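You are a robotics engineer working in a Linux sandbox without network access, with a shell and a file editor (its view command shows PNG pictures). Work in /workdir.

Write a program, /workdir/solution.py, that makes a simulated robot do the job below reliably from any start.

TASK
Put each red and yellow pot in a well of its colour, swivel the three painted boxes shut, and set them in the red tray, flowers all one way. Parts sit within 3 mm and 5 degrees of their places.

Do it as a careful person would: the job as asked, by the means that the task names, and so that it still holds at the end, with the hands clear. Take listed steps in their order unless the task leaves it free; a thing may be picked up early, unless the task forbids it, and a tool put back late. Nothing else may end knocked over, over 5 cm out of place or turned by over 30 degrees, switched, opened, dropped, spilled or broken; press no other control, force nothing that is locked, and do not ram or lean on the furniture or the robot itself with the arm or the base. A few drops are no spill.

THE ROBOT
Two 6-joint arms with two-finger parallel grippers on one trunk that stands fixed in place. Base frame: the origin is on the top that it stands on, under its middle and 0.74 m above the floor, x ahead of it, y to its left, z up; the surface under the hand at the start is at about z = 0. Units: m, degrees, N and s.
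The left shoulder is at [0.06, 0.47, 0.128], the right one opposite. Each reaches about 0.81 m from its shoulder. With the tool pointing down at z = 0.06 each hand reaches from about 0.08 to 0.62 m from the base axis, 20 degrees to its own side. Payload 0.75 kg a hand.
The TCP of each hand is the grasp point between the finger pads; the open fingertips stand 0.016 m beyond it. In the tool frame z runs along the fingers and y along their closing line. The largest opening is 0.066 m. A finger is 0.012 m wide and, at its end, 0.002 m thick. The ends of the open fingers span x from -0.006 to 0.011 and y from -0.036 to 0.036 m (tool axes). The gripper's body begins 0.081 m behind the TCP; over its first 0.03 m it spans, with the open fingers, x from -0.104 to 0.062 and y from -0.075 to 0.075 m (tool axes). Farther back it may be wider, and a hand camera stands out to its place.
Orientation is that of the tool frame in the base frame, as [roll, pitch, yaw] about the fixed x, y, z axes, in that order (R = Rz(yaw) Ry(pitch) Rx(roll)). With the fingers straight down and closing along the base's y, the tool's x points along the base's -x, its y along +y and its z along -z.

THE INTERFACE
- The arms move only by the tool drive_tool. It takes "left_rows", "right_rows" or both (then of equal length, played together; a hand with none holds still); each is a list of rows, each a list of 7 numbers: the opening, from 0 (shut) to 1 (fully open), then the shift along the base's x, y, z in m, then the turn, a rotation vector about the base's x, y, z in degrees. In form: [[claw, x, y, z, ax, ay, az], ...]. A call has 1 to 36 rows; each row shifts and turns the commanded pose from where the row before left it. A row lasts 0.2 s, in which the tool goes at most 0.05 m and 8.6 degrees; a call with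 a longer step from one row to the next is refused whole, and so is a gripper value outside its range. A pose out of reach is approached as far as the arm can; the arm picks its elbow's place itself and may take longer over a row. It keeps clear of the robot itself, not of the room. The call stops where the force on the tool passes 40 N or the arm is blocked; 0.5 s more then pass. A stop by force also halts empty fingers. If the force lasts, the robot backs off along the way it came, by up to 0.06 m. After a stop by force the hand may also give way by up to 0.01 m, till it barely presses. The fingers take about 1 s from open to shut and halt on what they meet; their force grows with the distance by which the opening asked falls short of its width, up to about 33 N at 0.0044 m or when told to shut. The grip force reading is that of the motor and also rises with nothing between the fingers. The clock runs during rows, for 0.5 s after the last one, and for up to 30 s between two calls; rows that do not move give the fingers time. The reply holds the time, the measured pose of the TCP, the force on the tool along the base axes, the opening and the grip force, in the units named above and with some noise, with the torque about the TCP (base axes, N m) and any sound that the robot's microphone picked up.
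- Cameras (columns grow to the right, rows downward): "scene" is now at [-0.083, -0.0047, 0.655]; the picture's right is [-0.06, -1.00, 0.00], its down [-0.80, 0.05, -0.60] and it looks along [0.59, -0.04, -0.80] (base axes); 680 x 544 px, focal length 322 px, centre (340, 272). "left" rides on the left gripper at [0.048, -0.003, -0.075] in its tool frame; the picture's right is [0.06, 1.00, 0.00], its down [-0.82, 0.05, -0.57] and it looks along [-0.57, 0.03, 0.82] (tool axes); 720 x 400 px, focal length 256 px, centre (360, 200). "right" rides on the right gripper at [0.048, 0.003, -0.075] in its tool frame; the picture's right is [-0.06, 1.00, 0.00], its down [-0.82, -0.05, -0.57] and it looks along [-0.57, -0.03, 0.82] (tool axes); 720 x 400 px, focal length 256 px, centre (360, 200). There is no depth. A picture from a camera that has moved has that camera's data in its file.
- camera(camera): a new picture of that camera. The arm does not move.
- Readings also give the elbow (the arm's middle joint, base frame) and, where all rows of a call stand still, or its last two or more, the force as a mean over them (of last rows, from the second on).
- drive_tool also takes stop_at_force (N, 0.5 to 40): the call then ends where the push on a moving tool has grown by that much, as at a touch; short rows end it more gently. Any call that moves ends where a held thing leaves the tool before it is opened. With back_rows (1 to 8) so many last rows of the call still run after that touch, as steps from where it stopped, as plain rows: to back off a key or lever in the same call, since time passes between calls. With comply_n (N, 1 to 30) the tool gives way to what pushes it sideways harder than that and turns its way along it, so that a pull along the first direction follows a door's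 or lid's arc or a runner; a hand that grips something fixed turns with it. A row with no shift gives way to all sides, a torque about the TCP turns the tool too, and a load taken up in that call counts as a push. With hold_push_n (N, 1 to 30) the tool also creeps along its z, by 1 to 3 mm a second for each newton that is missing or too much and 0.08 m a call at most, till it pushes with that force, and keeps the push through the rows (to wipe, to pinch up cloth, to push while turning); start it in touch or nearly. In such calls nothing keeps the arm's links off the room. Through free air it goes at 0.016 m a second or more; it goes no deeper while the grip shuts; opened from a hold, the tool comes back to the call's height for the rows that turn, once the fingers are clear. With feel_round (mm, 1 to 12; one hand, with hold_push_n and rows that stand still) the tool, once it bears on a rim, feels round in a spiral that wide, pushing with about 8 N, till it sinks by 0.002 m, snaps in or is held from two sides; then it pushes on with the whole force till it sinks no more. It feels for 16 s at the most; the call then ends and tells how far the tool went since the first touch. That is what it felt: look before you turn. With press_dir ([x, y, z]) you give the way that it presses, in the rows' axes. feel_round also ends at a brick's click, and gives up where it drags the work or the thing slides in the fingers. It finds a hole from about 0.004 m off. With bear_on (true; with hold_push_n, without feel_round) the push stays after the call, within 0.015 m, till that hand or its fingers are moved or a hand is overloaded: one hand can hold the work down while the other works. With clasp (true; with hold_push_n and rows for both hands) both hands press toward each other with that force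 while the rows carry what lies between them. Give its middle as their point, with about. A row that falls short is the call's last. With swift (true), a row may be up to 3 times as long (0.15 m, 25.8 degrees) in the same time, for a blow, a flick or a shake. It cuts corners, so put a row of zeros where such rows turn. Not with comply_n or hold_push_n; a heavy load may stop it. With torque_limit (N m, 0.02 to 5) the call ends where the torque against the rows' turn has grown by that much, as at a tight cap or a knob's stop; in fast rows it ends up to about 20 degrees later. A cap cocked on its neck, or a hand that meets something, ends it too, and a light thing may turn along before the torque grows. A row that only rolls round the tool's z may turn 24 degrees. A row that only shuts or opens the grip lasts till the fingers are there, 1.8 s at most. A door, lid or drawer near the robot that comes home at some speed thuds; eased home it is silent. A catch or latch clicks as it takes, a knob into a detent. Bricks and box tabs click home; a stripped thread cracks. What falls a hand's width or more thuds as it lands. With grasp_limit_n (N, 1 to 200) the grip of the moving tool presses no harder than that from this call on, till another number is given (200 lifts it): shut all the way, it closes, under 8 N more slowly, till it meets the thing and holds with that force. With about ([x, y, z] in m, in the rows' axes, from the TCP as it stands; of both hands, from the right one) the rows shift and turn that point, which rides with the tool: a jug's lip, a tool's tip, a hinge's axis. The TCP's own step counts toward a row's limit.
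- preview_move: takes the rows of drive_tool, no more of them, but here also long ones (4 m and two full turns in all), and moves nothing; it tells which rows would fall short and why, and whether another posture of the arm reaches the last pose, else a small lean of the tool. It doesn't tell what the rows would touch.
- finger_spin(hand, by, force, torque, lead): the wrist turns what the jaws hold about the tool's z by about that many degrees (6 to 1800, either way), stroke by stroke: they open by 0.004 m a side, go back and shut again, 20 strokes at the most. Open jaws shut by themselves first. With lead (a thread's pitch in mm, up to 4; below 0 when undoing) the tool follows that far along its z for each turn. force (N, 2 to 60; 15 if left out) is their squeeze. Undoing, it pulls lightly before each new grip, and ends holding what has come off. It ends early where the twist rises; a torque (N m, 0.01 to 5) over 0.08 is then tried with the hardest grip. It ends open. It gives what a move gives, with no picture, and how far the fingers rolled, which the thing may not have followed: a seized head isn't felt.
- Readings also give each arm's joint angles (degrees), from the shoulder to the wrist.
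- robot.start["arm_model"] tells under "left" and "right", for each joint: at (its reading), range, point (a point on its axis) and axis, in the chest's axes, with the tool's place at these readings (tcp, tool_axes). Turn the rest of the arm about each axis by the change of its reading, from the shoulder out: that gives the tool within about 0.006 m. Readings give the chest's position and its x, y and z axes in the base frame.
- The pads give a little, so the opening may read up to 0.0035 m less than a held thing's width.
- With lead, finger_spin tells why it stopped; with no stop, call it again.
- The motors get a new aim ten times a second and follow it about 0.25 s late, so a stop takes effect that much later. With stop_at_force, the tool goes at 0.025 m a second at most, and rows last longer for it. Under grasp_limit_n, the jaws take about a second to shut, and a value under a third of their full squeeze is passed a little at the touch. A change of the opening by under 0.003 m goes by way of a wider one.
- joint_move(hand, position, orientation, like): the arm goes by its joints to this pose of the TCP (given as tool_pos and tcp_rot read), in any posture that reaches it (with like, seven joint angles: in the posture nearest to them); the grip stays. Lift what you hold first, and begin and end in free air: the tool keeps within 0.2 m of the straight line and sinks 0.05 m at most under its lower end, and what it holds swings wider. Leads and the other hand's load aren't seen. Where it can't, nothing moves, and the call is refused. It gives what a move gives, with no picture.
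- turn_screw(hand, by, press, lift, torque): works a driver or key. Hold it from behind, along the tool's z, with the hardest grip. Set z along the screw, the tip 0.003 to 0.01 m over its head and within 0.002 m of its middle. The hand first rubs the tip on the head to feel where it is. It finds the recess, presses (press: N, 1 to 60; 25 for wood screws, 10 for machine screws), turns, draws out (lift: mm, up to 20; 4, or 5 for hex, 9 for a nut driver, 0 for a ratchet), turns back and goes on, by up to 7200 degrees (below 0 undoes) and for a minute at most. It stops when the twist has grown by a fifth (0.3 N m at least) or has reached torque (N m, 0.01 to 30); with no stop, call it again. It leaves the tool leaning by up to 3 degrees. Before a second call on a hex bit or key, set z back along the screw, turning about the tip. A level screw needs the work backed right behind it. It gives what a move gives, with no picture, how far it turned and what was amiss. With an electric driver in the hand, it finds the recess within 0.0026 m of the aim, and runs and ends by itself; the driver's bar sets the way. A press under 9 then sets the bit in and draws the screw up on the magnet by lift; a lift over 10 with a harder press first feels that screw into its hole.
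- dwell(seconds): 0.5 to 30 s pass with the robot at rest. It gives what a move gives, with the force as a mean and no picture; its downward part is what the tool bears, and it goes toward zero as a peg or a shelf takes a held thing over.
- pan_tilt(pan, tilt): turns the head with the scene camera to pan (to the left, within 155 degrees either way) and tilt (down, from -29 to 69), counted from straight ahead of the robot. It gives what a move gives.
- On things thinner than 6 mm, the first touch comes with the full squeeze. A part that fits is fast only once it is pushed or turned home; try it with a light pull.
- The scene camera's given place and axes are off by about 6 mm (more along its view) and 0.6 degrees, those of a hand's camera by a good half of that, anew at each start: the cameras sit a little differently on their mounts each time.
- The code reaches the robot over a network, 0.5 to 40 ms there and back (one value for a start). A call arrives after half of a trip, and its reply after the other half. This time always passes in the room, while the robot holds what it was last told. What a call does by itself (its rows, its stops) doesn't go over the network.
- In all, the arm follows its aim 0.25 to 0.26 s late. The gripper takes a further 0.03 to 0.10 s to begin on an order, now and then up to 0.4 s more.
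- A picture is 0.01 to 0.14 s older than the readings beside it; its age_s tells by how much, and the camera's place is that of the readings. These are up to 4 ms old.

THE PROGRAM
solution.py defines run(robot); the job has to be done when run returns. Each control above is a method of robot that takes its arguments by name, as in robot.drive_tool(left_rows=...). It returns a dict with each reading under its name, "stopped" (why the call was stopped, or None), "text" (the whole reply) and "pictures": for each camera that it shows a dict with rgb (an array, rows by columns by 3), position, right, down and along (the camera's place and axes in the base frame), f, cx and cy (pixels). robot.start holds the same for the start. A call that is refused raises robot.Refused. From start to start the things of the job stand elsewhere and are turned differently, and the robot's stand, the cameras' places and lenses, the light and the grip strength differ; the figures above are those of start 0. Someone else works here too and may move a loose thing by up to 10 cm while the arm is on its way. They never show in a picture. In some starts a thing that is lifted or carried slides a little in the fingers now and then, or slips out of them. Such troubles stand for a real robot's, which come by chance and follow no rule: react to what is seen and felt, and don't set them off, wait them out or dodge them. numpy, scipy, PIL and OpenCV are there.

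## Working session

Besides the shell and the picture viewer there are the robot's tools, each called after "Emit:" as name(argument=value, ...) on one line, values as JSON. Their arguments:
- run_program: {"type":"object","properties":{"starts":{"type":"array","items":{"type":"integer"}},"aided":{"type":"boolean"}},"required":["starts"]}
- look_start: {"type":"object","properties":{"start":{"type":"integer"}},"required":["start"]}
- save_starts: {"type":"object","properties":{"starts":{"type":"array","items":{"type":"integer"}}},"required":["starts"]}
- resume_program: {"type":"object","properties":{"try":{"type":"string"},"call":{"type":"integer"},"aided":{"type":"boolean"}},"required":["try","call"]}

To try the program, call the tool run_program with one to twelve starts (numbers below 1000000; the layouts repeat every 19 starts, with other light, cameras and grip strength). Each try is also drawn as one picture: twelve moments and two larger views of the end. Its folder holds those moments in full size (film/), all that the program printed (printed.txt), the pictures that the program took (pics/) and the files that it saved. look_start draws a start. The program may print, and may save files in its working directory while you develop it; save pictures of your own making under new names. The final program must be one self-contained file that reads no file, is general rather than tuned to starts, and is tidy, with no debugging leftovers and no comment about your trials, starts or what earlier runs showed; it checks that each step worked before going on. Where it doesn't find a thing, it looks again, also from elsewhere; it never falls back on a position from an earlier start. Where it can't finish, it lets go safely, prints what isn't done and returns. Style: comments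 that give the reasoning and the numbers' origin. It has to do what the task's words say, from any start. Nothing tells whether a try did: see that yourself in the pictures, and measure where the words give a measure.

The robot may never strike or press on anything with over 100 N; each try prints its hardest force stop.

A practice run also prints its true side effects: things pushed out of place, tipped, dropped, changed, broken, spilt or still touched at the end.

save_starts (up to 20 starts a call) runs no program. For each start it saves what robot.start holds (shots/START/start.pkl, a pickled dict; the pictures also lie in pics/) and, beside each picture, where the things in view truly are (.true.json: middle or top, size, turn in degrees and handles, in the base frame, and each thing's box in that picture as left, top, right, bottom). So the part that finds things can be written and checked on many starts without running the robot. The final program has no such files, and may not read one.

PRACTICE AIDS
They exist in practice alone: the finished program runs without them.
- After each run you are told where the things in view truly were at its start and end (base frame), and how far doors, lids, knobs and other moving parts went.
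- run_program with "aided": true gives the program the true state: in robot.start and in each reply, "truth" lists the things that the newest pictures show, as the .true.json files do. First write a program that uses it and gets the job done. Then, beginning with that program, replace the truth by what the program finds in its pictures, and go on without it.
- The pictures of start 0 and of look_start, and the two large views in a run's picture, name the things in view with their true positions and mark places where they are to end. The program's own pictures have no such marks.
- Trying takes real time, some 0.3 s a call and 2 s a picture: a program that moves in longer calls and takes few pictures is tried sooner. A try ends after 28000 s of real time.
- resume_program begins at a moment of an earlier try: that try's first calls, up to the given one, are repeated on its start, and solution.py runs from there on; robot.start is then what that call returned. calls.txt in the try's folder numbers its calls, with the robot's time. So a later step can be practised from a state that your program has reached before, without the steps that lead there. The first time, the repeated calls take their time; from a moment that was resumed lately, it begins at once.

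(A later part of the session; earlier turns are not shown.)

Emit:
run_program(starts=[5000,5001,5002,5003,5004,5005,5006,5007,5008,5009])

```text
start 5000: the program ran to its end; ended at 540 s after 295 calls; force stops 0; side effects: none; picture: runs/046_start5000/film.png
truly, at the start (base frame, m): red gift tray middle [0.322, 0.072, 0.008], turned -79.0 degrees; painted pine box middle [0.142, 0.178, 0.013], turned 20.0 degrees; yellow pot middle [0.491, 0.111, 0.009], turned -1.0 degrees; red pot middle [0.381, -0.271, 0.009], turned -11.0 degrees; painted pine box middle [0.338, 0.307, 0.013], turned 89.0 degrees; yellow pot middle [0.469, 0.039, 0.009], turned -31.0 degrees; red pot middle [0.472, -0.056, 0.009], turned -58.0 degrees; painted pine box middle [0.124, -0.148, 0.013], turned 55.0 degrees; yellow pot middle [0.142, 0.05, 0.009], turned -96.0 degrees; red pot middle [0.217, -0.153, 0.009], turned -128.0 degrees; painted swivel lid middle [0.334, 0.218, 0.03], turned to 130.0 degrees (shut 0.0, open 135.0); gift set leaflet middle [0.633, 0.063, 0.133], turned -91.0 degrees; painted swivel lid middle [0.072, -0.219, 0.03], turned to 130.0 degrees (shut 0.0, open 135.0); brass top nut middle [0.298, -0.38, 0.023], turned -90.0 degrees; painted swivel lid middle [0.058, 0.15, 0.03], turned to 130.0 degrees (shut 0.0, open 135.0); green bead middle [0.293, -0.455, 0.028], turned -90.0 degrees
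truly, at the end (base frame, m): red gift tray middle [0.322, 0.072, 0.008], turned -79.0 degrees; painted pine box middle [0.321, 0.071, 0.017], turned 11.0 degrees; painted pine box middle [0.308, 0.138, 0.017], turned 11.0 degrees; painted pine box middle [0.334, 0.004, 0.017], turned 11.0 degrees; green bead middle [0.293, -0.455, 0.028], turned -90.0 degrees; red bead middle [0.293, -0.535, 0.02], turned -90.0 degrees; brass top nut middle [0.298, -0.38, 0.023], turned -90.0 degrees; short lamp arm middle [0.388, -0.465, 0.012], turned -88.0 degrees; long lamp arm middle [0.463, -0.475, 0.012], turned -88.0 degrees; marble lamp base middle [0.338, -0.7, 0.084], turned -90.0 degrees; painted swivel lid middle [0.308, 0.138, 0.034], turned to 0.4 degrees (shut 0.0, open 135.0)
truly, parts that move: painted swivel lid turns from 0 (shut) to 135 (open) degrees: 130 at the start, 130 to 130 on the way, 130 at the end; painted swivel lid turns from 0 (shut) to 135 (open) degrees: 130 at the start, 130 to 130 on the way, 130 at the end; painted swivel lid turns from 0 (shut) to 135 (open) degrees: 130 at the start, 130 to 130 on the way, 130 at the end; painted swivel lid turns from 0 (shut) to 135 (open) degrees: 130 at the start, 0.4 to 130 on the way, 0.4 at the end; painted swivel lid turns from 0 (shut) to 135 (open) degrees: 130 at the start, 130 to 130 on the way, 130 at the end; painted swivel lid turns from 0 (shut) to 135 (open) degrees: 130 at the start, 130 to 130 on the way, 130 at the end; painted swivel lid turns from 0 (shut) to 135 (open) degrees: 130 at the start, 130 to 130 on the way, 130 at the end; painted swivel lid turns from 0 (shut) to 135 (open) degrees: -0 at the start, -0 to -0 on the way, -0 at the end
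Setback: the box slipped out of the left hand
Done.

start 5001: the program ran to its end; ended at 540 s after 290 calls; force stops 0; side effects: none; picture: runs/046_start5001/film.png
truly, at the start (base frame, m): red gift tray middle [0.377, 0.123, 0.008], turned 180.0 degrees; painted pine box middle [0.215, -0.001, 0.013], turned 175.0 degrees; yellow pot middle [0.08, -0.091, 0.009], turned -46.0 degrees; red pot middle [0.216, 0.09, 0.009], turned 61.0 degrees; painted pine box middle [0.434, 0.344, 0.013], turned -34.0 degrees; yellow pot middle [0.311, 0.004, 0.009], turned 142.0 degrees; red pot middle [0.458, -0.277, 0.009], turned 110.0 degrees; painted pine box middle [0.423, -0.171, 0.013], turned -8.0 degrees; yellow pot middle [0.191, -0.272, 0.009], turned 161.0 degrees; red pot middle [0.446, 0.011, 0.009], turned -36.0 degrees; painted swivel lid middle [0.336, -0.156, 0.03], turned to 130.0 degrees (shut 0.0, open 135.0); painted swivel lid middle [0.303, -0.01, 0.03], turned to 130.0 degrees (shut 0.0, open 135.0); gift set leaflet middle [0.635, 0.07, 0.133], turned -90.0 degrees; brass top nut middle [0.298, -0.38, 0.023], turned -90.0 degrees; painted swivel lid middle [0.362, 0.396, 0.03], turned to 130.0 degrees (shut 0.0, open 135.0); green bead middle [0.293, -0.455, 0.028], turned -90.0 degrees
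truly, at the end (base frame, m): red gift tray middle [0.377, 0.123, 0.008], turned 180.0 degrees; painted pine box middle [0.377, 0.124, 0.017], turned 90.0 degrees; painted pine box middle [0.445, 0.123, 0.017], turned 90.0 degrees; painted pine box middle [0.31, 0.122, 0.017], turned 90.0 degrees; green bead middle [0.293, -0.455, 0.028], turned -90.0 degrees; red bead middle [0.293, -0.535, 0.02], turned -90.0 degrees; brass top nut middle [0.298, -0.38, 0.023], turned -90.0 degrees; short lamp arm middle [0.388, -0.465, 0.012], turned -88.0 degrees; long lamp arm middle [0.463, -0.475, 0.012], turned -88.0 degrees; marble lamp base middle [0.338, -0.7, 0.084], turned -90.0 degrees; painted swivel lid middle [0.309, 0.122, 0.034], turned to 0.3 degrees (shut 0.0, open 135.0); painted swivel lid middle [0.377, 0.124, 0.034], turned to 0.0 degrees (shut 0.0, open 135.0); painted swivel lid middle [0.445, 0.123, 0.034], turned to 0.0 degrees (shut 0.0, open 135.0)
truly, parts that move: painted swivel lid turns from 0 (shut) to 135 (open) degrees: 130 at the start, 130 to 130 on the way, 130 at the end; painted swivel lid turns from 0 (shut) to 135 (open) degrees: 130 at the start, 130 to 130 on the way, 130 at the end; painted swivel lid turns from 0 (shut) to 135 (open) degrees: 130 at the start, 130 to 130 on the way, 130 at the end; painted swivel lid turns from 0 (shut) to 135 (open) degrees: 130 at the start, -0 to 130 on the way, -0 at the end; painted swivel lid turns from 0 (shut) to 135 (open) degrees: 130 at the start, 130 to 130 on the way, 130 at the end; painted swivel lid turns from 0 (shut) to 135 (open) degrees: 130 at the start, 130 to 130 on the way, 130 at the end; painted swivel lid turns from 0 (shut) to 135 (open) degrees: 130 at the start, 130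 to 130 on the way, 130 at the end; painted swivel lid turns from 0 (shut) to 135 (open) degrees: 130 at the start, 130 to 130 on the way, 130 at the end
Setback: the box is not where it was
Done.

start 5002: the program ran to its end; ended at 599 s after 346 calls; force stops 0; side effects: none; picture: runs/046_start5002/film.png
truly, at the start (base frame, m): red gift tray middle [0.25, 0.123, 0.008], turned -164.0 degrees; painted pine box middle [0.236, 0.307, 0.013], turned 10.0 degrees; yellow pot middle [0.275, -0.005, 0.009], turned 83.0 degrees; red pot middle [0.114, -0.184, 0.009], turned 52.0 degrees; painted pine box middle [0.43, 0.116, 0.013], turned 78.0 degrees; yellow pot middle [0.498, -0.356, 0.009], turned 94.0 degrees; red pot middle [0.242, -0.255, 0.009], turned 176.0 degrees; painted pine box middle [0.351, -0.137, 0.013], turned -127.0 degrees; yellow pot middle [0.264, -0.122, 0.009], turned -94.0 degrees; red pot middle [0.382, -0.258, 0.009], turned 65.0 degrees; painted swivel lid middle [0.406, -0.068, 0.03], turned to 130.0 degrees (shut 0.0, open 135.0); painted swivel lid middle [0.409, 0.03, 0.03], turned to 130.0 degrees (shut 0.0, open 135.0); painted swivel lid middle [0.149, 0.294, 0.03], turned to 130.0 degrees (shut 0.0, open 135.0); brass top nut middle [0.298, -0.43, 0.023], turned -90.0 degrees; gift set leaflet middle [0.606, 0.049, 0.133], turned -87.0 degrees; green bead middle [0.293, -0.505, 0.028], turned -90.0 degrees
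truly, at the end (base frame, m): red gift tray middle [0.25, 0.122, 0.008], turned -164.0 degrees; painted pine box middle [0.25, 0.121, 0.017], turned -74.0 degrees; painted pine box middle [0.186, 0.103, 0.017], turned -74.0 degrees; painted pine box middle [0.316, 0.14, 0.017], turned -74.0 degrees; green bead middle [0.293, -0.505, 0.028], turned -90.0 degrees; brass top nut middle [0.298, -0.43, 0.023], turned -90.0 degrees; red bead middle [0.293, -0.585, 0.02], turned -90.0 degrees; short lamp arm middle [0.388, -0.515, 0.012], turned -88.0 degrees; long lamp arm middle [0.463, -0.525, 0.012], turned -88.0 degrees; marble lamp base middle [0.338, -0.75, 0.084], turned -90.0 degrees; painted swivel lid middle [0.316, 0.14, 0.034], turned to 0.0 degrees (shut 0.0, open 135.0); painted swivel lid middle [0.25, 0.121, 0.034], turned to 0.0 degrees (shut 0.0, open 135.0); painted swivel lid middle [0.186, 0.103, 0.034], turned to 0.0 degrees (shut 0.0, open 135.0)
truly, parts that move: painted swivel lid turns from 0 (shut) to 135 (open) degrees: 130 at the start, 130 to 130 on the way, 130 at the end; painted swivel lid turns from 0 (shut) to 135 (open) degrees: 130 at the start, 130 to 130 on the way, 130 at the end; painted swivel lid turns from 0 (shut) to 135 (open) degrees: 130 at the start, 130 to 130 on the way, 130 at the end; painted swivel lid turns from 0 (shut) to 135 (open) degrees: 130 at the start, 129.9 to 130 on the way, 130 at the end; painted swivel lid turns from 0 (shut) to 135 (open) degrees: 129.9 at the start, 129.9 to 129.9 on the way, 129.9 at the end; painted swivel lid turns from 0 (shut) to 135 (open) degrees: 130 at the start, 130 to 130 on the way, 130 at the end; painted swivel lid turns from 0 (shut) to 135 (open) degrees: 130 at the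 start, 130 to 130 on the way, 130 at the end; painted swivel lid turns from 0 (shut) to 135 (open) degrees: -0 at the start, -0 to -0 on the way, -0 at the end
Setback: the yellow pot is not where it was
Done.

start 5003: the program ran to its end; ended at 522 s after 286 calls; force stops 0; side effects: none; picture: runs/046_start5003/film.png
truly, at the start (base frame, m): red gift tray middle [0.327, 0.006, 0.008], turned -89.0 degrees; painted pine box middle [0.131, 0.297, 0.013], turned 92.0 degrees; yellow pot middle [0.431, -0.054, 0.009], turned -70.0 degrees; red pot middle [0.141, -0.128, 0.009], turned 153.0 degrees; painted pine box middle [0.296, 0.204, 0.013], turned -122.0 degrees; yellow pot middle [0.536, -0.241, 0.009], turned -6.0 degrees; red pot middle [0.089, -0.199, 0.009], turned -83.0 degrees; painted pine box middle [0.147, -0.02, 0.013], turned -123.0 degrees; yellow pot middle [0.394, -0.155, 0.009], turned -148.0 degrees; red pot middle [0.283, -0.158, 0.009], turned 9.0 degrees; painted swivel lid middle [0.198, 0.052, 0.03], turned to 130.0 degrees (shut 0.0, open 135.0); painted swivel lid middle [0.344, 0.278, 0.03], turned to 130.0 degrees (shut 0.0, open 135.0); gift set leaflet middle [0.585, 0.02, 0.133], turned -90.0 degrees; painted swivel lid middle [0.131, 0.208, 0.03], turned to 130.0 degrees (shut 0.0, open 135.0); brass top nut middle [0.248, -0.43, 0.023], turned -90.0 degrees; green bead middle [0.243, -0.505, 0.028], turned -90.0 degrees
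truly, at the end (base frame, m): red gift tray middle [0.326, 0.006, 0.008], turned -89.0 degrees; painted pine box middle [0.326, 0.006, 0.017], turned -179.0 degrees; painted pine box middle [0.325, 0.073, 0.017], turned -179.0 degrees; painted pine box middle [0.327, -0.061, 0.017], turned -179.0 degrees; green bead middle [0.243, -0.505, 0.028], turned -90.0 degrees; brass top nut middle [0.248, -0.43, 0.023], turned -90.0 degrees; red bead middle [0.243, -0.585, 0.02], turned -90.0 degrees; short lamp arm middle [0.338, -0.515, 0.012], turned -88.0 degrees; long lamp arm middle [0.413, -0.525, 0.012], turned -88.0 degrees; marble lamp base middle [0.288, -0.75, 0.084], turned -90.0 degrees
truly, parts that move: painted swivel lid turns from 0 (shut) to 135 (open) degrees: 130 at the start, 130 to 130 on the way, 130 at the end; painted swivel lid turns from 0 (shut) to 135 (open) degrees: 130 at the start, 130 to 130 on the way, 130 at the end; painted swivel lid turns from 0 (shut) to 135 (open) degrees: 130 at the start, 130 to 130 on the way, 130 at the end; painted swivel lid turns from 0 (shut) to 135 (open) degrees: 130 at the start, -0 to 130 on the way, -0 at the end; painted swivel lid turns from 0 (shut) to 135 (open) degrees: 129.9 at the start, 129.9 to 129.9 on the way, 129.9 at the end; painted swivel lid turns from 0 (shut) to 135 (open) degrees: 129.6 at the start, 129.6 to 129.6 on the way, 129.6 at the end; painted swivel lid turns from 0 (shut) to 135 (open) degrees: 129.3 at the start, 129.3 to 129.3 on the way, 129.3 at the end; painted swivel lid turns from 0 (shut) to 135 (open) degrees: -0 at the start, -0 to 0.1 on the way, 0.1 at the end
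Done.

start 5004: the program ran to its end; ended at 498 s after 274 calls; force stops 0; side effects: none; picture: runs/046_start5004/film.png
truly, at the start (base frame, m): red gift tray middle [0.289, 0.088, 0.008], turned -102.0 degrees; painted pine box middle [0.207, 0.325, 0.013], turned -119.0 degrees; yellow pot middle [0.479, 0.002, 0.009], turned 127.0 degrees; red pot middle [0.3, -0.144, 0.009], turned -145.0 degrees; painted pine box middle [0.44, 0.306, 0.013], turned 108.0 degrees; yellow pot middle [0.542, -0.232, 0.009], turned 77.0 degrees; red pot middle [0.147, -0.295, 0.009], turned -145.0 degrees; painted pine box middle [0.408, -0.19, 0.013], turned -57.0 degrees; yellow pot middle [0.074, -0.075, 0.009], turned -54.0 degrees; red pot middle [0.124, -0.197, 0.009], turned 171.0 degrees; painted swivel lid middle [0.362, -0.114, 0.03], turned to 130.0 degrees (shut 0.0, open 135.0); painted swivel lid middle [0.465, 0.222, 0.03], turned to 130.0 degrees (shut 0.0, open 135.0); brass top nut middle [0.298, -0.38, 0.023], turned -90.0 degrees; painted swivel lid middle [0.253, 0.4, 0.03], turned to 130.0 degrees (shut 0.0, open 135.0); gift set leaflet middle [0.635, 0.07, 0.133], turned -90.0 degrees; green bead middle [0.293, -0.455, 0.028], turned -90.0 degrees
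truly, at the end (base frame, m): red gift tray middle [0.289, 0.087, 0.008], turned -102.0 degrees; painted pine box middle [0.304, 0.152, 0.017], turned 168.0 degrees; painted pine box middle [0.289, 0.086, 0.017], turned 168.0 degrees; painted pine box middle [0.275, 0.02, 0.017], turned 168.0 degrees; green bead middle [0.293, -0.455, 0.028], turned -90.0 degrees; red bead middle [0.293, -0.535, 0.02], turned -90.0 degrees; brass top nut middle [0.298, -0.38, 0.023], turned -90.0 degrees; short lamp arm middle [0.388, -0.465, 0.012], turned -88.0 degrees; long lamp arm middle [0.463, -0.475, 0.012], turned -88.0 degrees; marble lamp base middle [0.338, -0.7, 0.084], turned -90.0 degrees; painted swivel lid middle [0.304, 0.152, 0.034], turned to 0.4 degrees (shut 0.0, open 135.0); painted swivel lid middle [0.289, 0.086, 0.034], turned to 0.1 degrees (shut 0.0, open 135.0)
truly, parts that move: painted swivel lid turns from 0 (shut) to 135 (open) degrees: 130 at the start, 130 to 130 on the way, 130 at the end; painted swivel lid turns from 0 (shut) to 135 (open) degrees: 130 at the start, 130 to 130 on the way, 130 at the end; painted swivel lid turns from 0 (shut) to 135 (open) degrees: 130 at the start, 130 to 130 on the way, 130 at the end; painted swivel lid turns from 0 (shut) to 135 (open) degrees: 130 at the start, 130 to 130 on the way, 130 at the end; painted swivel lid turns from 0 (shut) to 135 (open) degrees: 130.1 at the start, 130.1 to 130.1 on the way, 130.1 at the end; painted swivel lid turns from 0 (shut) to 135 (open) degrees: 130.1 at the start, 130.1 to 130.1 on the way, 130.1 at the end; painted swivel lid turns from 0 (shut) to 135 (open) degrees: 130.4 at the start, 130.4 to 130.4 on the way, 130.4 at the end; painted swivel lid turns from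 0 (shut) to 135 (open) degrees: 130 at the start, 130 to 130 on the way, 130 at the end
Setback: the yellow pot is not where it was
Done.

start 5005: the program ran to its end; ended at 533 s after 292 calls; force stops 0; side effects: none; picture: runs/046_start5005/film.png
truly, at the start (base frame, m): red gift tray middle [0.384, 0.144, 0.008], turned -72.0 degrees; painted pine box middle [0.207, 0.298, 0.013], turned -175.0 degrees; yellow pot middle [0.09, -0.082, 0.009], turned -177.0 degrees; red pot middle [0.252, 0.121, 0.009], turned -95.0 degrees; painted pine box middle [0.344, 0.434, 0.013], turned -29.0 degrees; yellow pot middle [0.15, 0.09, 0.009], turned 16.0 degrees; red pot middle [0.189, -0.079, 0.009], turned 153.0 degrees; painted pine box middle [0.288, -0.094, 0.013], turned -24.0 degrees; yellow pot middle [0.364, -0.236, 0.009], turned -65.0 degrees; red pot middle [0.226, -0.277, 0.009], turned -176.0 degrees; painted swivel lid middle [0.209, -0.055, 0.03], turned to 130.0 degrees (shut 0.0, open 135.0); painted swivel lid middle [0.295, 0.304, 0.03], turned to 130.0 degrees (shut 0.0, open 135.0); brass top nut middle [0.298, -0.33, 0.023], turned -90.0 degrees; green bead middle [0.293, -0.405, 0.028], turned -90.0 degrees; short lamp arm middle [0.388, -0.415, 0.012], turned -88.0 degrees; painted swivel lid middle [0.268, 0.479, 0.03], turned to 130.0 degrees (shut 0.0, open 135.0)
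truly, at the end (base frame, m): red gift tray middle [0.384, 0.144, 0.008], turned -72.0 degrees; painted pine box middle [0.385, 0.144, 0.017], turned -162.0 degrees; painted pine box middle [0.363, 0.209, 0.017], turned -162.0 degrees; painted pine box middle [0.405, 0.079, 0.017], turned -162.0 degrees; red bead middle [0.293, -0.485, 0.02], turned -90.0 degrees; green bead middle [0.293, -0.405, 0.028], turned -90.0 degrees; brass top nut middle [0.298, -0.33, 0.023], turned -90.0 degrees; short lamp arm middle [0.388, -0.415, 0.012], turned -88.0 degrees; marble lamp base middle [0.338, -0.65, 0.084], turned -90.0 degrees; long lamp arm middle [0.463, -0.425, 0.012], turned -88.0 degrees; painted swivel lid middle [0.363, 0.209, 0.034], turned to 0.0 degrees (shut 0.0, open 135.0); painted swivel lid middle [0.385, 0.144, 0.034], turned to 0.0 degrees (shut 0.0, open 135.0); lamp tree leaflet middle [0.635, -0.65, 0.133], turned -90.0 degrees
truly, parts that move: painted swivel lid turns from 0 (shut) to 135 (open) degrees: 130 at the start, 130 to 130 on the way, 130 at the end; painted swivel lid turns from 0 (shut) to 135 (open) degrees: 130 at the start, 129.8 to 130 on the way, 129.8 at the end; painted swivel lid turns from 0 (shut) to 135 (open) degrees: 130 at the start, 130 to 130 on the way, 130 at the end; painted swivel lid turns from 0 (shut) to 135 (open) degrees: 130 at the start, 130 to 130 on the way, 130 at the end; painted swivel lid turns from 0 (shut) to 135 (open) degrees: 130 at the start, 130 to 130 on the way, 130 at the end; painted swivel lid turns from 0 (shut) to 135 (open) degrees: 130 at the start, 130 to 130 on the way, 130 at the end; painted swivel lid turns from 0 (shut) to 135 (open) degrees: 130 at the start, 130 to 130 on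 the way, 130 at the end; painted swivel lid turns from 0 (shut) to 135 (open) degrees: 130 at the start, 130 to 130 on the way, 130 at the end
Done.

start 5006: the program ran to its end; ended at 596 s after 314 calls; force stops 0; side effects: none; picture: runs/046_start5006/film.png
truly, at the start (base frame, m): red gift tray middle [0.342, 0.094, 0.008], turned -74.0 degrees; painted pine box middle [0.323, 0.367, 0.013], turned 14.0 degrees; yellow pot middle [0.205, 0.097, 0.009], turned 23.0 degrees; red pot middle [0.275, -0.158, 0.009], turned -78.0 degrees; painted pine box middle [0.136, 0.226, 0.013], turned 148.0 degrees; yellow pot middle [0.233, -0.078, 0.009], turned -17.0 degrees; red pot middle [0.363, -0.125, 0.009], turned 148.0 degrees; painted pine box middle [0.489, -0.042, 0.013], turned 75.0 degrees; yellow pot middle [0.443, -0.142, 0.009], turned 129.0 degrees; red pot middle [0.061, -0.133, 0.009], turned -160.0 degrees; painted swivel lid middle [0.463, -0.126, 0.03], turned to 130.0 degrees (shut 0.0, open 135.0); painted swivel lid middle [0.209, 0.177, 0.03], turned to 130.0 degrees (shut 0.0, open 135.0); brass top nut middle [0.298, -0.28, 0.023], turned -90.0 degrees; painted swivel lid middle [0.237, 0.348, 0.03], turned to 130.0 degrees (shut 0.0, open 135.0); green bead middle [0.293, -0.355, 0.028], turned -90.0 degrees; short lamp arm middle [0.388, -0.365, 0.012], turned -88.0 degrees
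truly, at the end (base frame, m): red gift tray middle [0.343, 0.096, 0.008], turned -74.0 degrees; painted pine box middle [0.325, 0.16, 0.017], turned -164.0 degrees; painted pine box middle [0.344, 0.095, 0.017], turned -164.0 degrees; painted pine box middle [0.363, 0.031, 0.017], turned -163.0 degrees; red bead middle [0.293, -0.435, 0.02], turned -90.0 degrees; green bead middle [0.293, -0.355, 0.028], turned -90.0 degrees; marble lamp base middle [0.338, -0.6, 0.084], turned -90.0 degrees; short lamp arm middle [0.388, -0.365, 0.012], turned -88.0 degrees; brass top nut middle [0.298, -0.28, 0.023], turned -90.0 degrees; long lamp arm middle [0.463, -0.375, 0.012], turned -88.0 degrees; painted swivel lid middle [0.325, 0.16, 0.034], turned to 0.1 degrees (shut 0.0, open 135.0); lamp tree leaflet middle [0.635, -0.6, 0.133], turned -90.0 degrees; painted swivel lid middle [0.344, 0.095, 0.034], turned to 0.0 degrees (shut 0.0, open 135.0)
truly, parts that move: painted swivel lid turns from 0 (shut) to 135 (open) degrees: 130 at the start, 130 to 130 on the way, 130 at the end; painted swivel lid turns from 0 (shut) to 135 (open) degrees: 130 at the start, 130 to 130 on the way, 130 at the end; painted swivel lid turns from 0 (shut) to 135 (open) degrees: 130 at the start, 130 to 130 on the way, 130 at the end; painted swivel lid turns from 0 (shut) to 135 (open) degrees: 130 at the start, -0 to 130 on the way, -0 at the end; painted swivel lid turns from 0 (shut) to 135 (open) degrees: 130 at the start, 130 to 130 on the way, 130 at the end; painted swivel lid turns from 0 (shut) to 135 (open) degrees: 130 at the start, 130 to 130 on the way, 130 at the end; painted swivel lid turns from 0 (shut) to 135 (open) degrees: 130 at the start, 130 to 130 on the way, 130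 at the end; painted swivel lid turns from 0 (shut) to 135 (open) degrees: 130 at the start, 130 to 130 on the way, 130 at the end
Done.

start 5007: the program ran to its end; ended at 507 s after 277 calls; force stops 0; side effects: none; picture: runs/046_start5007/film.png
truly, at the start (base frame, m): red gift tray middle [0.191, 0.051, 0.008], turned -34.0 degrees; painted pine box middle [0.213, 0.252, 0.013], turned -61.0 degrees; yellow pot middle [0.323, -0.157, 0.009], turned 157.0 degrees; red pot middle [0.389, 0.12, 0.009], turned -174.0 degrees; painted pine box middle [0.35, 0.246, 0.013], turned 76.0 degrees; yellow pot middle [0.227, -0.226, 0.009], turned 13.0 degrees; red pot middle [0.425, 0.013, 0.009], turned -86.0 degrees; painted pine box middle [0.455, -0.301, 0.013], turned 166.0 degrees; yellow pot middle [0.036, -0.144, 0.009], turned -86.0 degrees; red pot middle [0.213, -0.375, 0.009], turned 129.0 degrees; painted swivel lid middle [0.326, 0.16, 0.03], turned to 130.0 degrees (shut 0.0, open 135.0); gift set leaflet middle [0.579, 0.048, 0.133], turned -92.0 degrees; painted swivel lid middle [0.173, 0.331, 0.03], turned to 130.0 degrees (shut 0.0, open 135.0); painted swivel lid middle [0.54, -0.326, 0.03], turned to 130.0 degrees (shut 0.0, open 135.0); brass top nut middle [0.248, -0.43, 0.023], turned -90.0 degrees; green bead middle [0.243, -0.505, 0.028], turned -90.0 degrees
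truly, at the end (base frame, m): red gift tray middle [0.191, 0.051, 0.008], turned -34.0 degrees; painted pine box middle [0.192, 0.05, 0.017], turned -124.0 degrees; painted pine box middle [0.135, 0.088, 0.017], turned -124.0 degrees; painted pine box middle [0.248, 0.013, 0.017], turned -124.0 degrees; green bead middle [0.243, -0.505, 0.028], turned -90.0 degrees; brass top nut middle [0.248, -0.43, 0.023], turned -90.0 degrees; red bead middle [0.243, -0.585, 0.02], turned -90.0 degrees; short lamp arm middle [0.338, -0.515, 0.012], turned -88.0 degrees; long lamp arm middle [0.413, -0.525, 0.012], turned -88.0 degrees; marble lamp base middle [0.288, -0.75, 0.084], turned -90.0 degrees
truly, parts that move: painted swivel lid turns from 0 (shut) to 135 (open) degrees: 130 at the start, 130 to 130 on the way, 130 at the end; painted swivel lid turns from 0 (shut) to 135 (open) degrees: 130 at the start, 130 to 130 on the way, 130 at the end; painted swivel lid turns from 0 (shut) to 135 (open) degrees: 130 at the start, 130 to 130 on the way, 130 at the end; painted swivel lid turns from 0 (shut) to 135 (open) degrees: 130 at the start, -0 to 130 on the way, -0 at the end; painted swivel lid turns from 0 (shut) to 135 (open) degrees: 130 at the start, 130 to 130 on the way, 130 at the end; painted swivel lid turns from 0 (shut) to 135 (open) degrees: 130 at the start, 130 to 130 on the way, 130 at the end; painted swivel lid turns from 0 (shut) to 135 (open) degrees: 128.7 at the start, 128.7 to 128.7 on the way, 128.7 at the end; painted swivel lid turns from 0 (shut) to 135 (open) degrees: 130 at the start, 130 to 130 on the way, 130 at the end
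Done.

start 5008: the program ran to its end; ended at 521 s after 295 calls; force stops 0; side effects: none; picture: runs/046_start5008/film.png
truly, at the start (base frame, m): red gift tray middle [0.361, 0.064, 0.008], turned 148.0 degrees; painted pine box middle [0.172, 0.227, 0.013], turned -76.0 degrees; yellow pot middle [0.225, -0.359, 0.009], turned 55.0 degrees; red pot middle [0.107, 0.028, 0.009], turned 24.0 degrees; painted pine box middle [0.461, 0.342, 0.013], turned 136.0 degrees; yellow pot middle [0.142, 0.084, 0.009], turned 0.0 degrees; red pot middle [0.253, -0.213, 0.009], turned -49.0 degrees; painted pine box middle [0.435, -0.278, 0.013], turned 82.0 degrees; yellow pot middle [0.356, -0.099, 0.009], turned 158.0 degrees; red pot middle [0.449, -0.149, 0.009], turned 1.0 degrees; painted swivel lid middle [0.419, -0.365, 0.03], turned to 130.0 degrees (shut 0.0, open 135.0); painted swivel lid middle [0.523, 0.279, 0.03], turned to 130.0 degrees (shut 0.0, open 135.0); gift set leaflet middle [0.619, -0.007, 0.133], turned -89.0 degrees; painted swivel lid middle [0.153, 0.313, 0.03], turned to 130.0 degrees (shut 0.0, open 135.0); brass top nut middle [0.298, -0.43, 0.023], turned -90.0 degrees; green bead middle [0.293, -0.505, 0.028], turned -90.0 degrees
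truly, at the end (base frame, m): red gift tray middle [0.361, 0.063, 0.008], turned 147.0 degrees; painted pine box middle [0.361, 0.062, 0.017], turned -123.0 degrees; painted pine box middle [0.304, 0.101, 0.017], turned -123.0 degrees; painted pine box middle [0.418, 0.027, 0.017], turned -123.0 degrees; green bead middle [0.293, -0.505, 0.028], turned -90.0 degrees; brass top nut middle [0.298, -0.43, 0.023], turned -90.0 degrees; red bead middle [0.293, -0.585, 0.02], turned -90.0 degrees; short lamp arm middle [0.388, -0.515, 0.012], turned -88.0 degrees; long lamp arm middle [0.463, -0.525, 0.012], turned -88.0 degrees; marble lamp base middle [0.338, -0.75, 0.084], turned -90.0 degrees; painted swivel lid middle [0.304, 0.101, 0.034], turned to 0.0 degrees (shut 0.0, open 135.0)
truly, parts that move: painted swivel lid turns from 0 (shut) to 135 (open) degrees: 130 at the start, 130 to 130 on the way, 130 at the end; painted swivel lid turns from 0 (shut) to 135 (open) degrees: 130 at the start, 130 to 130 on the way, 130 at the end; painted swivel lid turns from 0 (shut) to 135 (open) degrees: 130 at the start, 130 to 130 on the way, 130 at the end; painted swivel lid turns from 0 (shut) to 135 (open) degrees: 130 at the start, 0 to 130.1 on the way, 0 at the end; painted swivel lid turns from 0 (shut) to 135 (open) degrees: 130.1 at the start, 130.1 to 130.1 on the way, 130.1 at the end; painted swivel lid turns from 0 (shut) to 135 (open) degrees: 130.1 at the start, 130.1 to 130.1 on the way, 130.1 at the end; painted swivel lid turns from 0 (shut) to 135 (open) degrees: 130 at the start, 130 to 130 on the way, 130 at the end; painted swivel lid turns from 0 (shut) to 135 (open) degrees: 130 at the start, 130 to 130 on the way, 130 at the end
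Done.

start 5009: the program ran to its end; ended at 672 s after 310 calls; force stops 0; side effects: none; picture: runs/046_start5009/film.png
truly, at the start (base frame, m): red gift tray middle [0.329, 0.022, 0.008], turned -85.0 degrees; painted pine box middle [0.153, 0.19, 0.013], turned 11.0 degrees; yellow pot middle [0.454, -0.135, 0.009], turned 40.0 degrees; red pot middle [0.159, 0.1, 0.009], turned 129.0 degrees; painted pine box middle [0.378, 0.265, 0.013], turned 139.0 degrees; yellow pot middle [0.451, -0.043, 0.009], turned 152.0 degrees; red pot middle [0.189, -0.125, 0.009], turned -168.0 degrees; painted pine box middle [0.618, -0.23, 0.013], turned 139.0 degrees; yellow pot middle [0.445, -0.292, 0.009], turned 18.0 degrees; red pot middle [0.169, -0.338, 0.009], turned -34.0 degrees; painted swivel lid middle [0.443, 0.206, 0.03], turned to 130.0 degrees (shut 0.0, open 135.0); brass top nut middle [0.298, -0.38, 0.023], turned -90.0 degrees; gift set leaflet middle [0.615, 0.143, 0.133], turned -95.0 degrees; green bead middle [0.293, -0.455, 0.028], turned -90.0 degrees; short lamp arm middle [0.388, -0.465, 0.012], turned -88.0 degrees; painted swivel lid middle [0.066, 0.176, 0.03], turned to 130.0 degrees (shut 0.0, open 135.0)
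truly, at the end (base frame, m): red gift tray middle [0.329, 0.023, 0.008], turned -84.0 degrees; painted pine box middle [0.321, 0.091, 0.017], turned -174.0 degrees; painted pine box middle [0.328, 0.024, 0.017], turned -174.0 degrees; painted pine box middle [0.337, -0.043, 0.017], turned -174.0 degrees; green bead middle [0.293, -0.455, 0.028], turned -90.0 degrees; red bead middle [0.293, -0.535, 0.02], turned -90.0 degrees; brass top nut middle [0.298, -0.38, 0.023], turned -90.0 degrees; short lamp arm middle [0.388, -0.465, 0.012], turned -88.0 degrees; long lamp arm middle [0.463, -0.475, 0.012], turned -88.0 degrees; marble lamp base middle [0.338, -0.7, 0.084], turned -90.0 degrees; painted swivel lid middle [0.321, 0.091, 0.034], turned to 0.0 degrees (shut 0.0, open 135.0)
truly, parts that move: painted swivel lid turns from 0 (shut) to 135 (open) degrees: 130 at the start, 130 to 130 on the way, 130 at the end; painted swivel lid turns from 0 (shut) to 135 (open) degrees: 130 at the start, 130 to 130 on the way, 130 at the end; painted swivel lid turns from 0 (shut) to 135 (open) degrees: 130 at the start, -0 to 130 on the way, 0 at the end; painted swivel lid turns from 0 (shut) to 135 (open) degrees: 130 at the start, 130 to 130 on the way, 130 at the end; painted swivel lid turns from 0 (shut) to 135 (open) degrees: 130 at the start, 130 to 130 on the way, 130 at the end; painted swivel lid turns from 0 (shut) to 135 (open) degrees: 129.8 at the start, 129.8 to 129.8 on the way, 129.8 at the end; painted swivel lid turns from 0 (shut) to 135 (open) degrees: 130 at the start, 130 to 130 on the way, 130 at the end; painted swivel lid turns from 0 (shut) to 135 (open) degrees: -0 at the start, -0 to -0 on the way, -0 at the end
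Setback: the yellow pot slipped out of the right hand
Done.
```

```bash
cd /workdir; md5sum solution.py; cd /workdir/runs; ls -d 046*; python3 ../dev/verify_final.py 046*; cat ../dev/verify_final.py | head -80
```

```text
06b3c6d336c8d859e583401cccd8a97c  solution.py
046_start5000
046_start5001
046_start5002
046_start5003
046_start5004
046_start5005
046_start5006
046_start5007
046_start5008
046_start5009
# one row per run: each box in the last scene picture with three open lids, and the last hand picture of the tray
import sys, glob, json, cv2, numpy as np
ns = {}; exec(open('/workdir/dev_bak34/final.py').read(), ns)
def load(p):
    d = json.load(open(p[:-3] + 'json')); d['rgb'] = cv2.imread(p)[..., ::-1].copy(); return d
rows = []
for run in sys.argv[1:]:
    scenes = sorted(glob.glob(f'/workdir/runs/{run}/pics/*_scene.png'))[1:]
    def boxes(p):
        v = ns['View'](load(p)); allowed = (ns['distance_to'](ns['find_backdrop'](v)) > 0.012) & (ns['gap_to'](ns['robot_blocks'](), ns['CELLS']) > 0.005)
        return v, [b for b in ns['find_boxes'](v, allowed, [np.radians(130)], 3) if b.rating > 0.8 and b.lid > 1.9]
    lo, hi = 0, len(scenes) - 1
    while hi - lo > 1:
        m = (lo + hi) // 2
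        if len(boxes(scenes[m])[1]) == 3: lo = m
        else: hi = m
    v, bs = boxes(scenes[lo]); im = cv2.imread(scenes[lo]); ims = []
    for b in bs:
        u = v.project(b.at + [0, 0, 0.02]); ims.append(cv2.resize(cv2.getRectSubPix(im, (56, 56), tuple(float(x) for x in u)), (140, 140), interpolation=cv2.INTER_CUBIC))
    while len(ims) < 3: ims.append(np.zeros((140, 140, 3), np.uint8))
    last = sorted(glob.glob(f'/workdir/runs/{run}/pics/*_left.png') + glob.glob(f'/workdir/runs/{run}/pics/*_right.png'))[-1]
    ims.append(cv2.resize(cv2.imread(last)[:270, 140:580], (228, 140), interpolation=cv2.INTER_AREA))
    r = np.ascontiguousarray(np.hstack(ims)); cv2.putText(r, run[9:], (2, 14), 0, 0.5, (255, 255, 255)); rows.append(r)
if len(rows) % 2: rows.append(np.zeros_like(rows[0]))
h = len(rows) // 2; cv2.imwrite('/workdir/v/a.png', np.hstack([np.vstack(rows[:h]), np.vstack(rows[h:])]))
```

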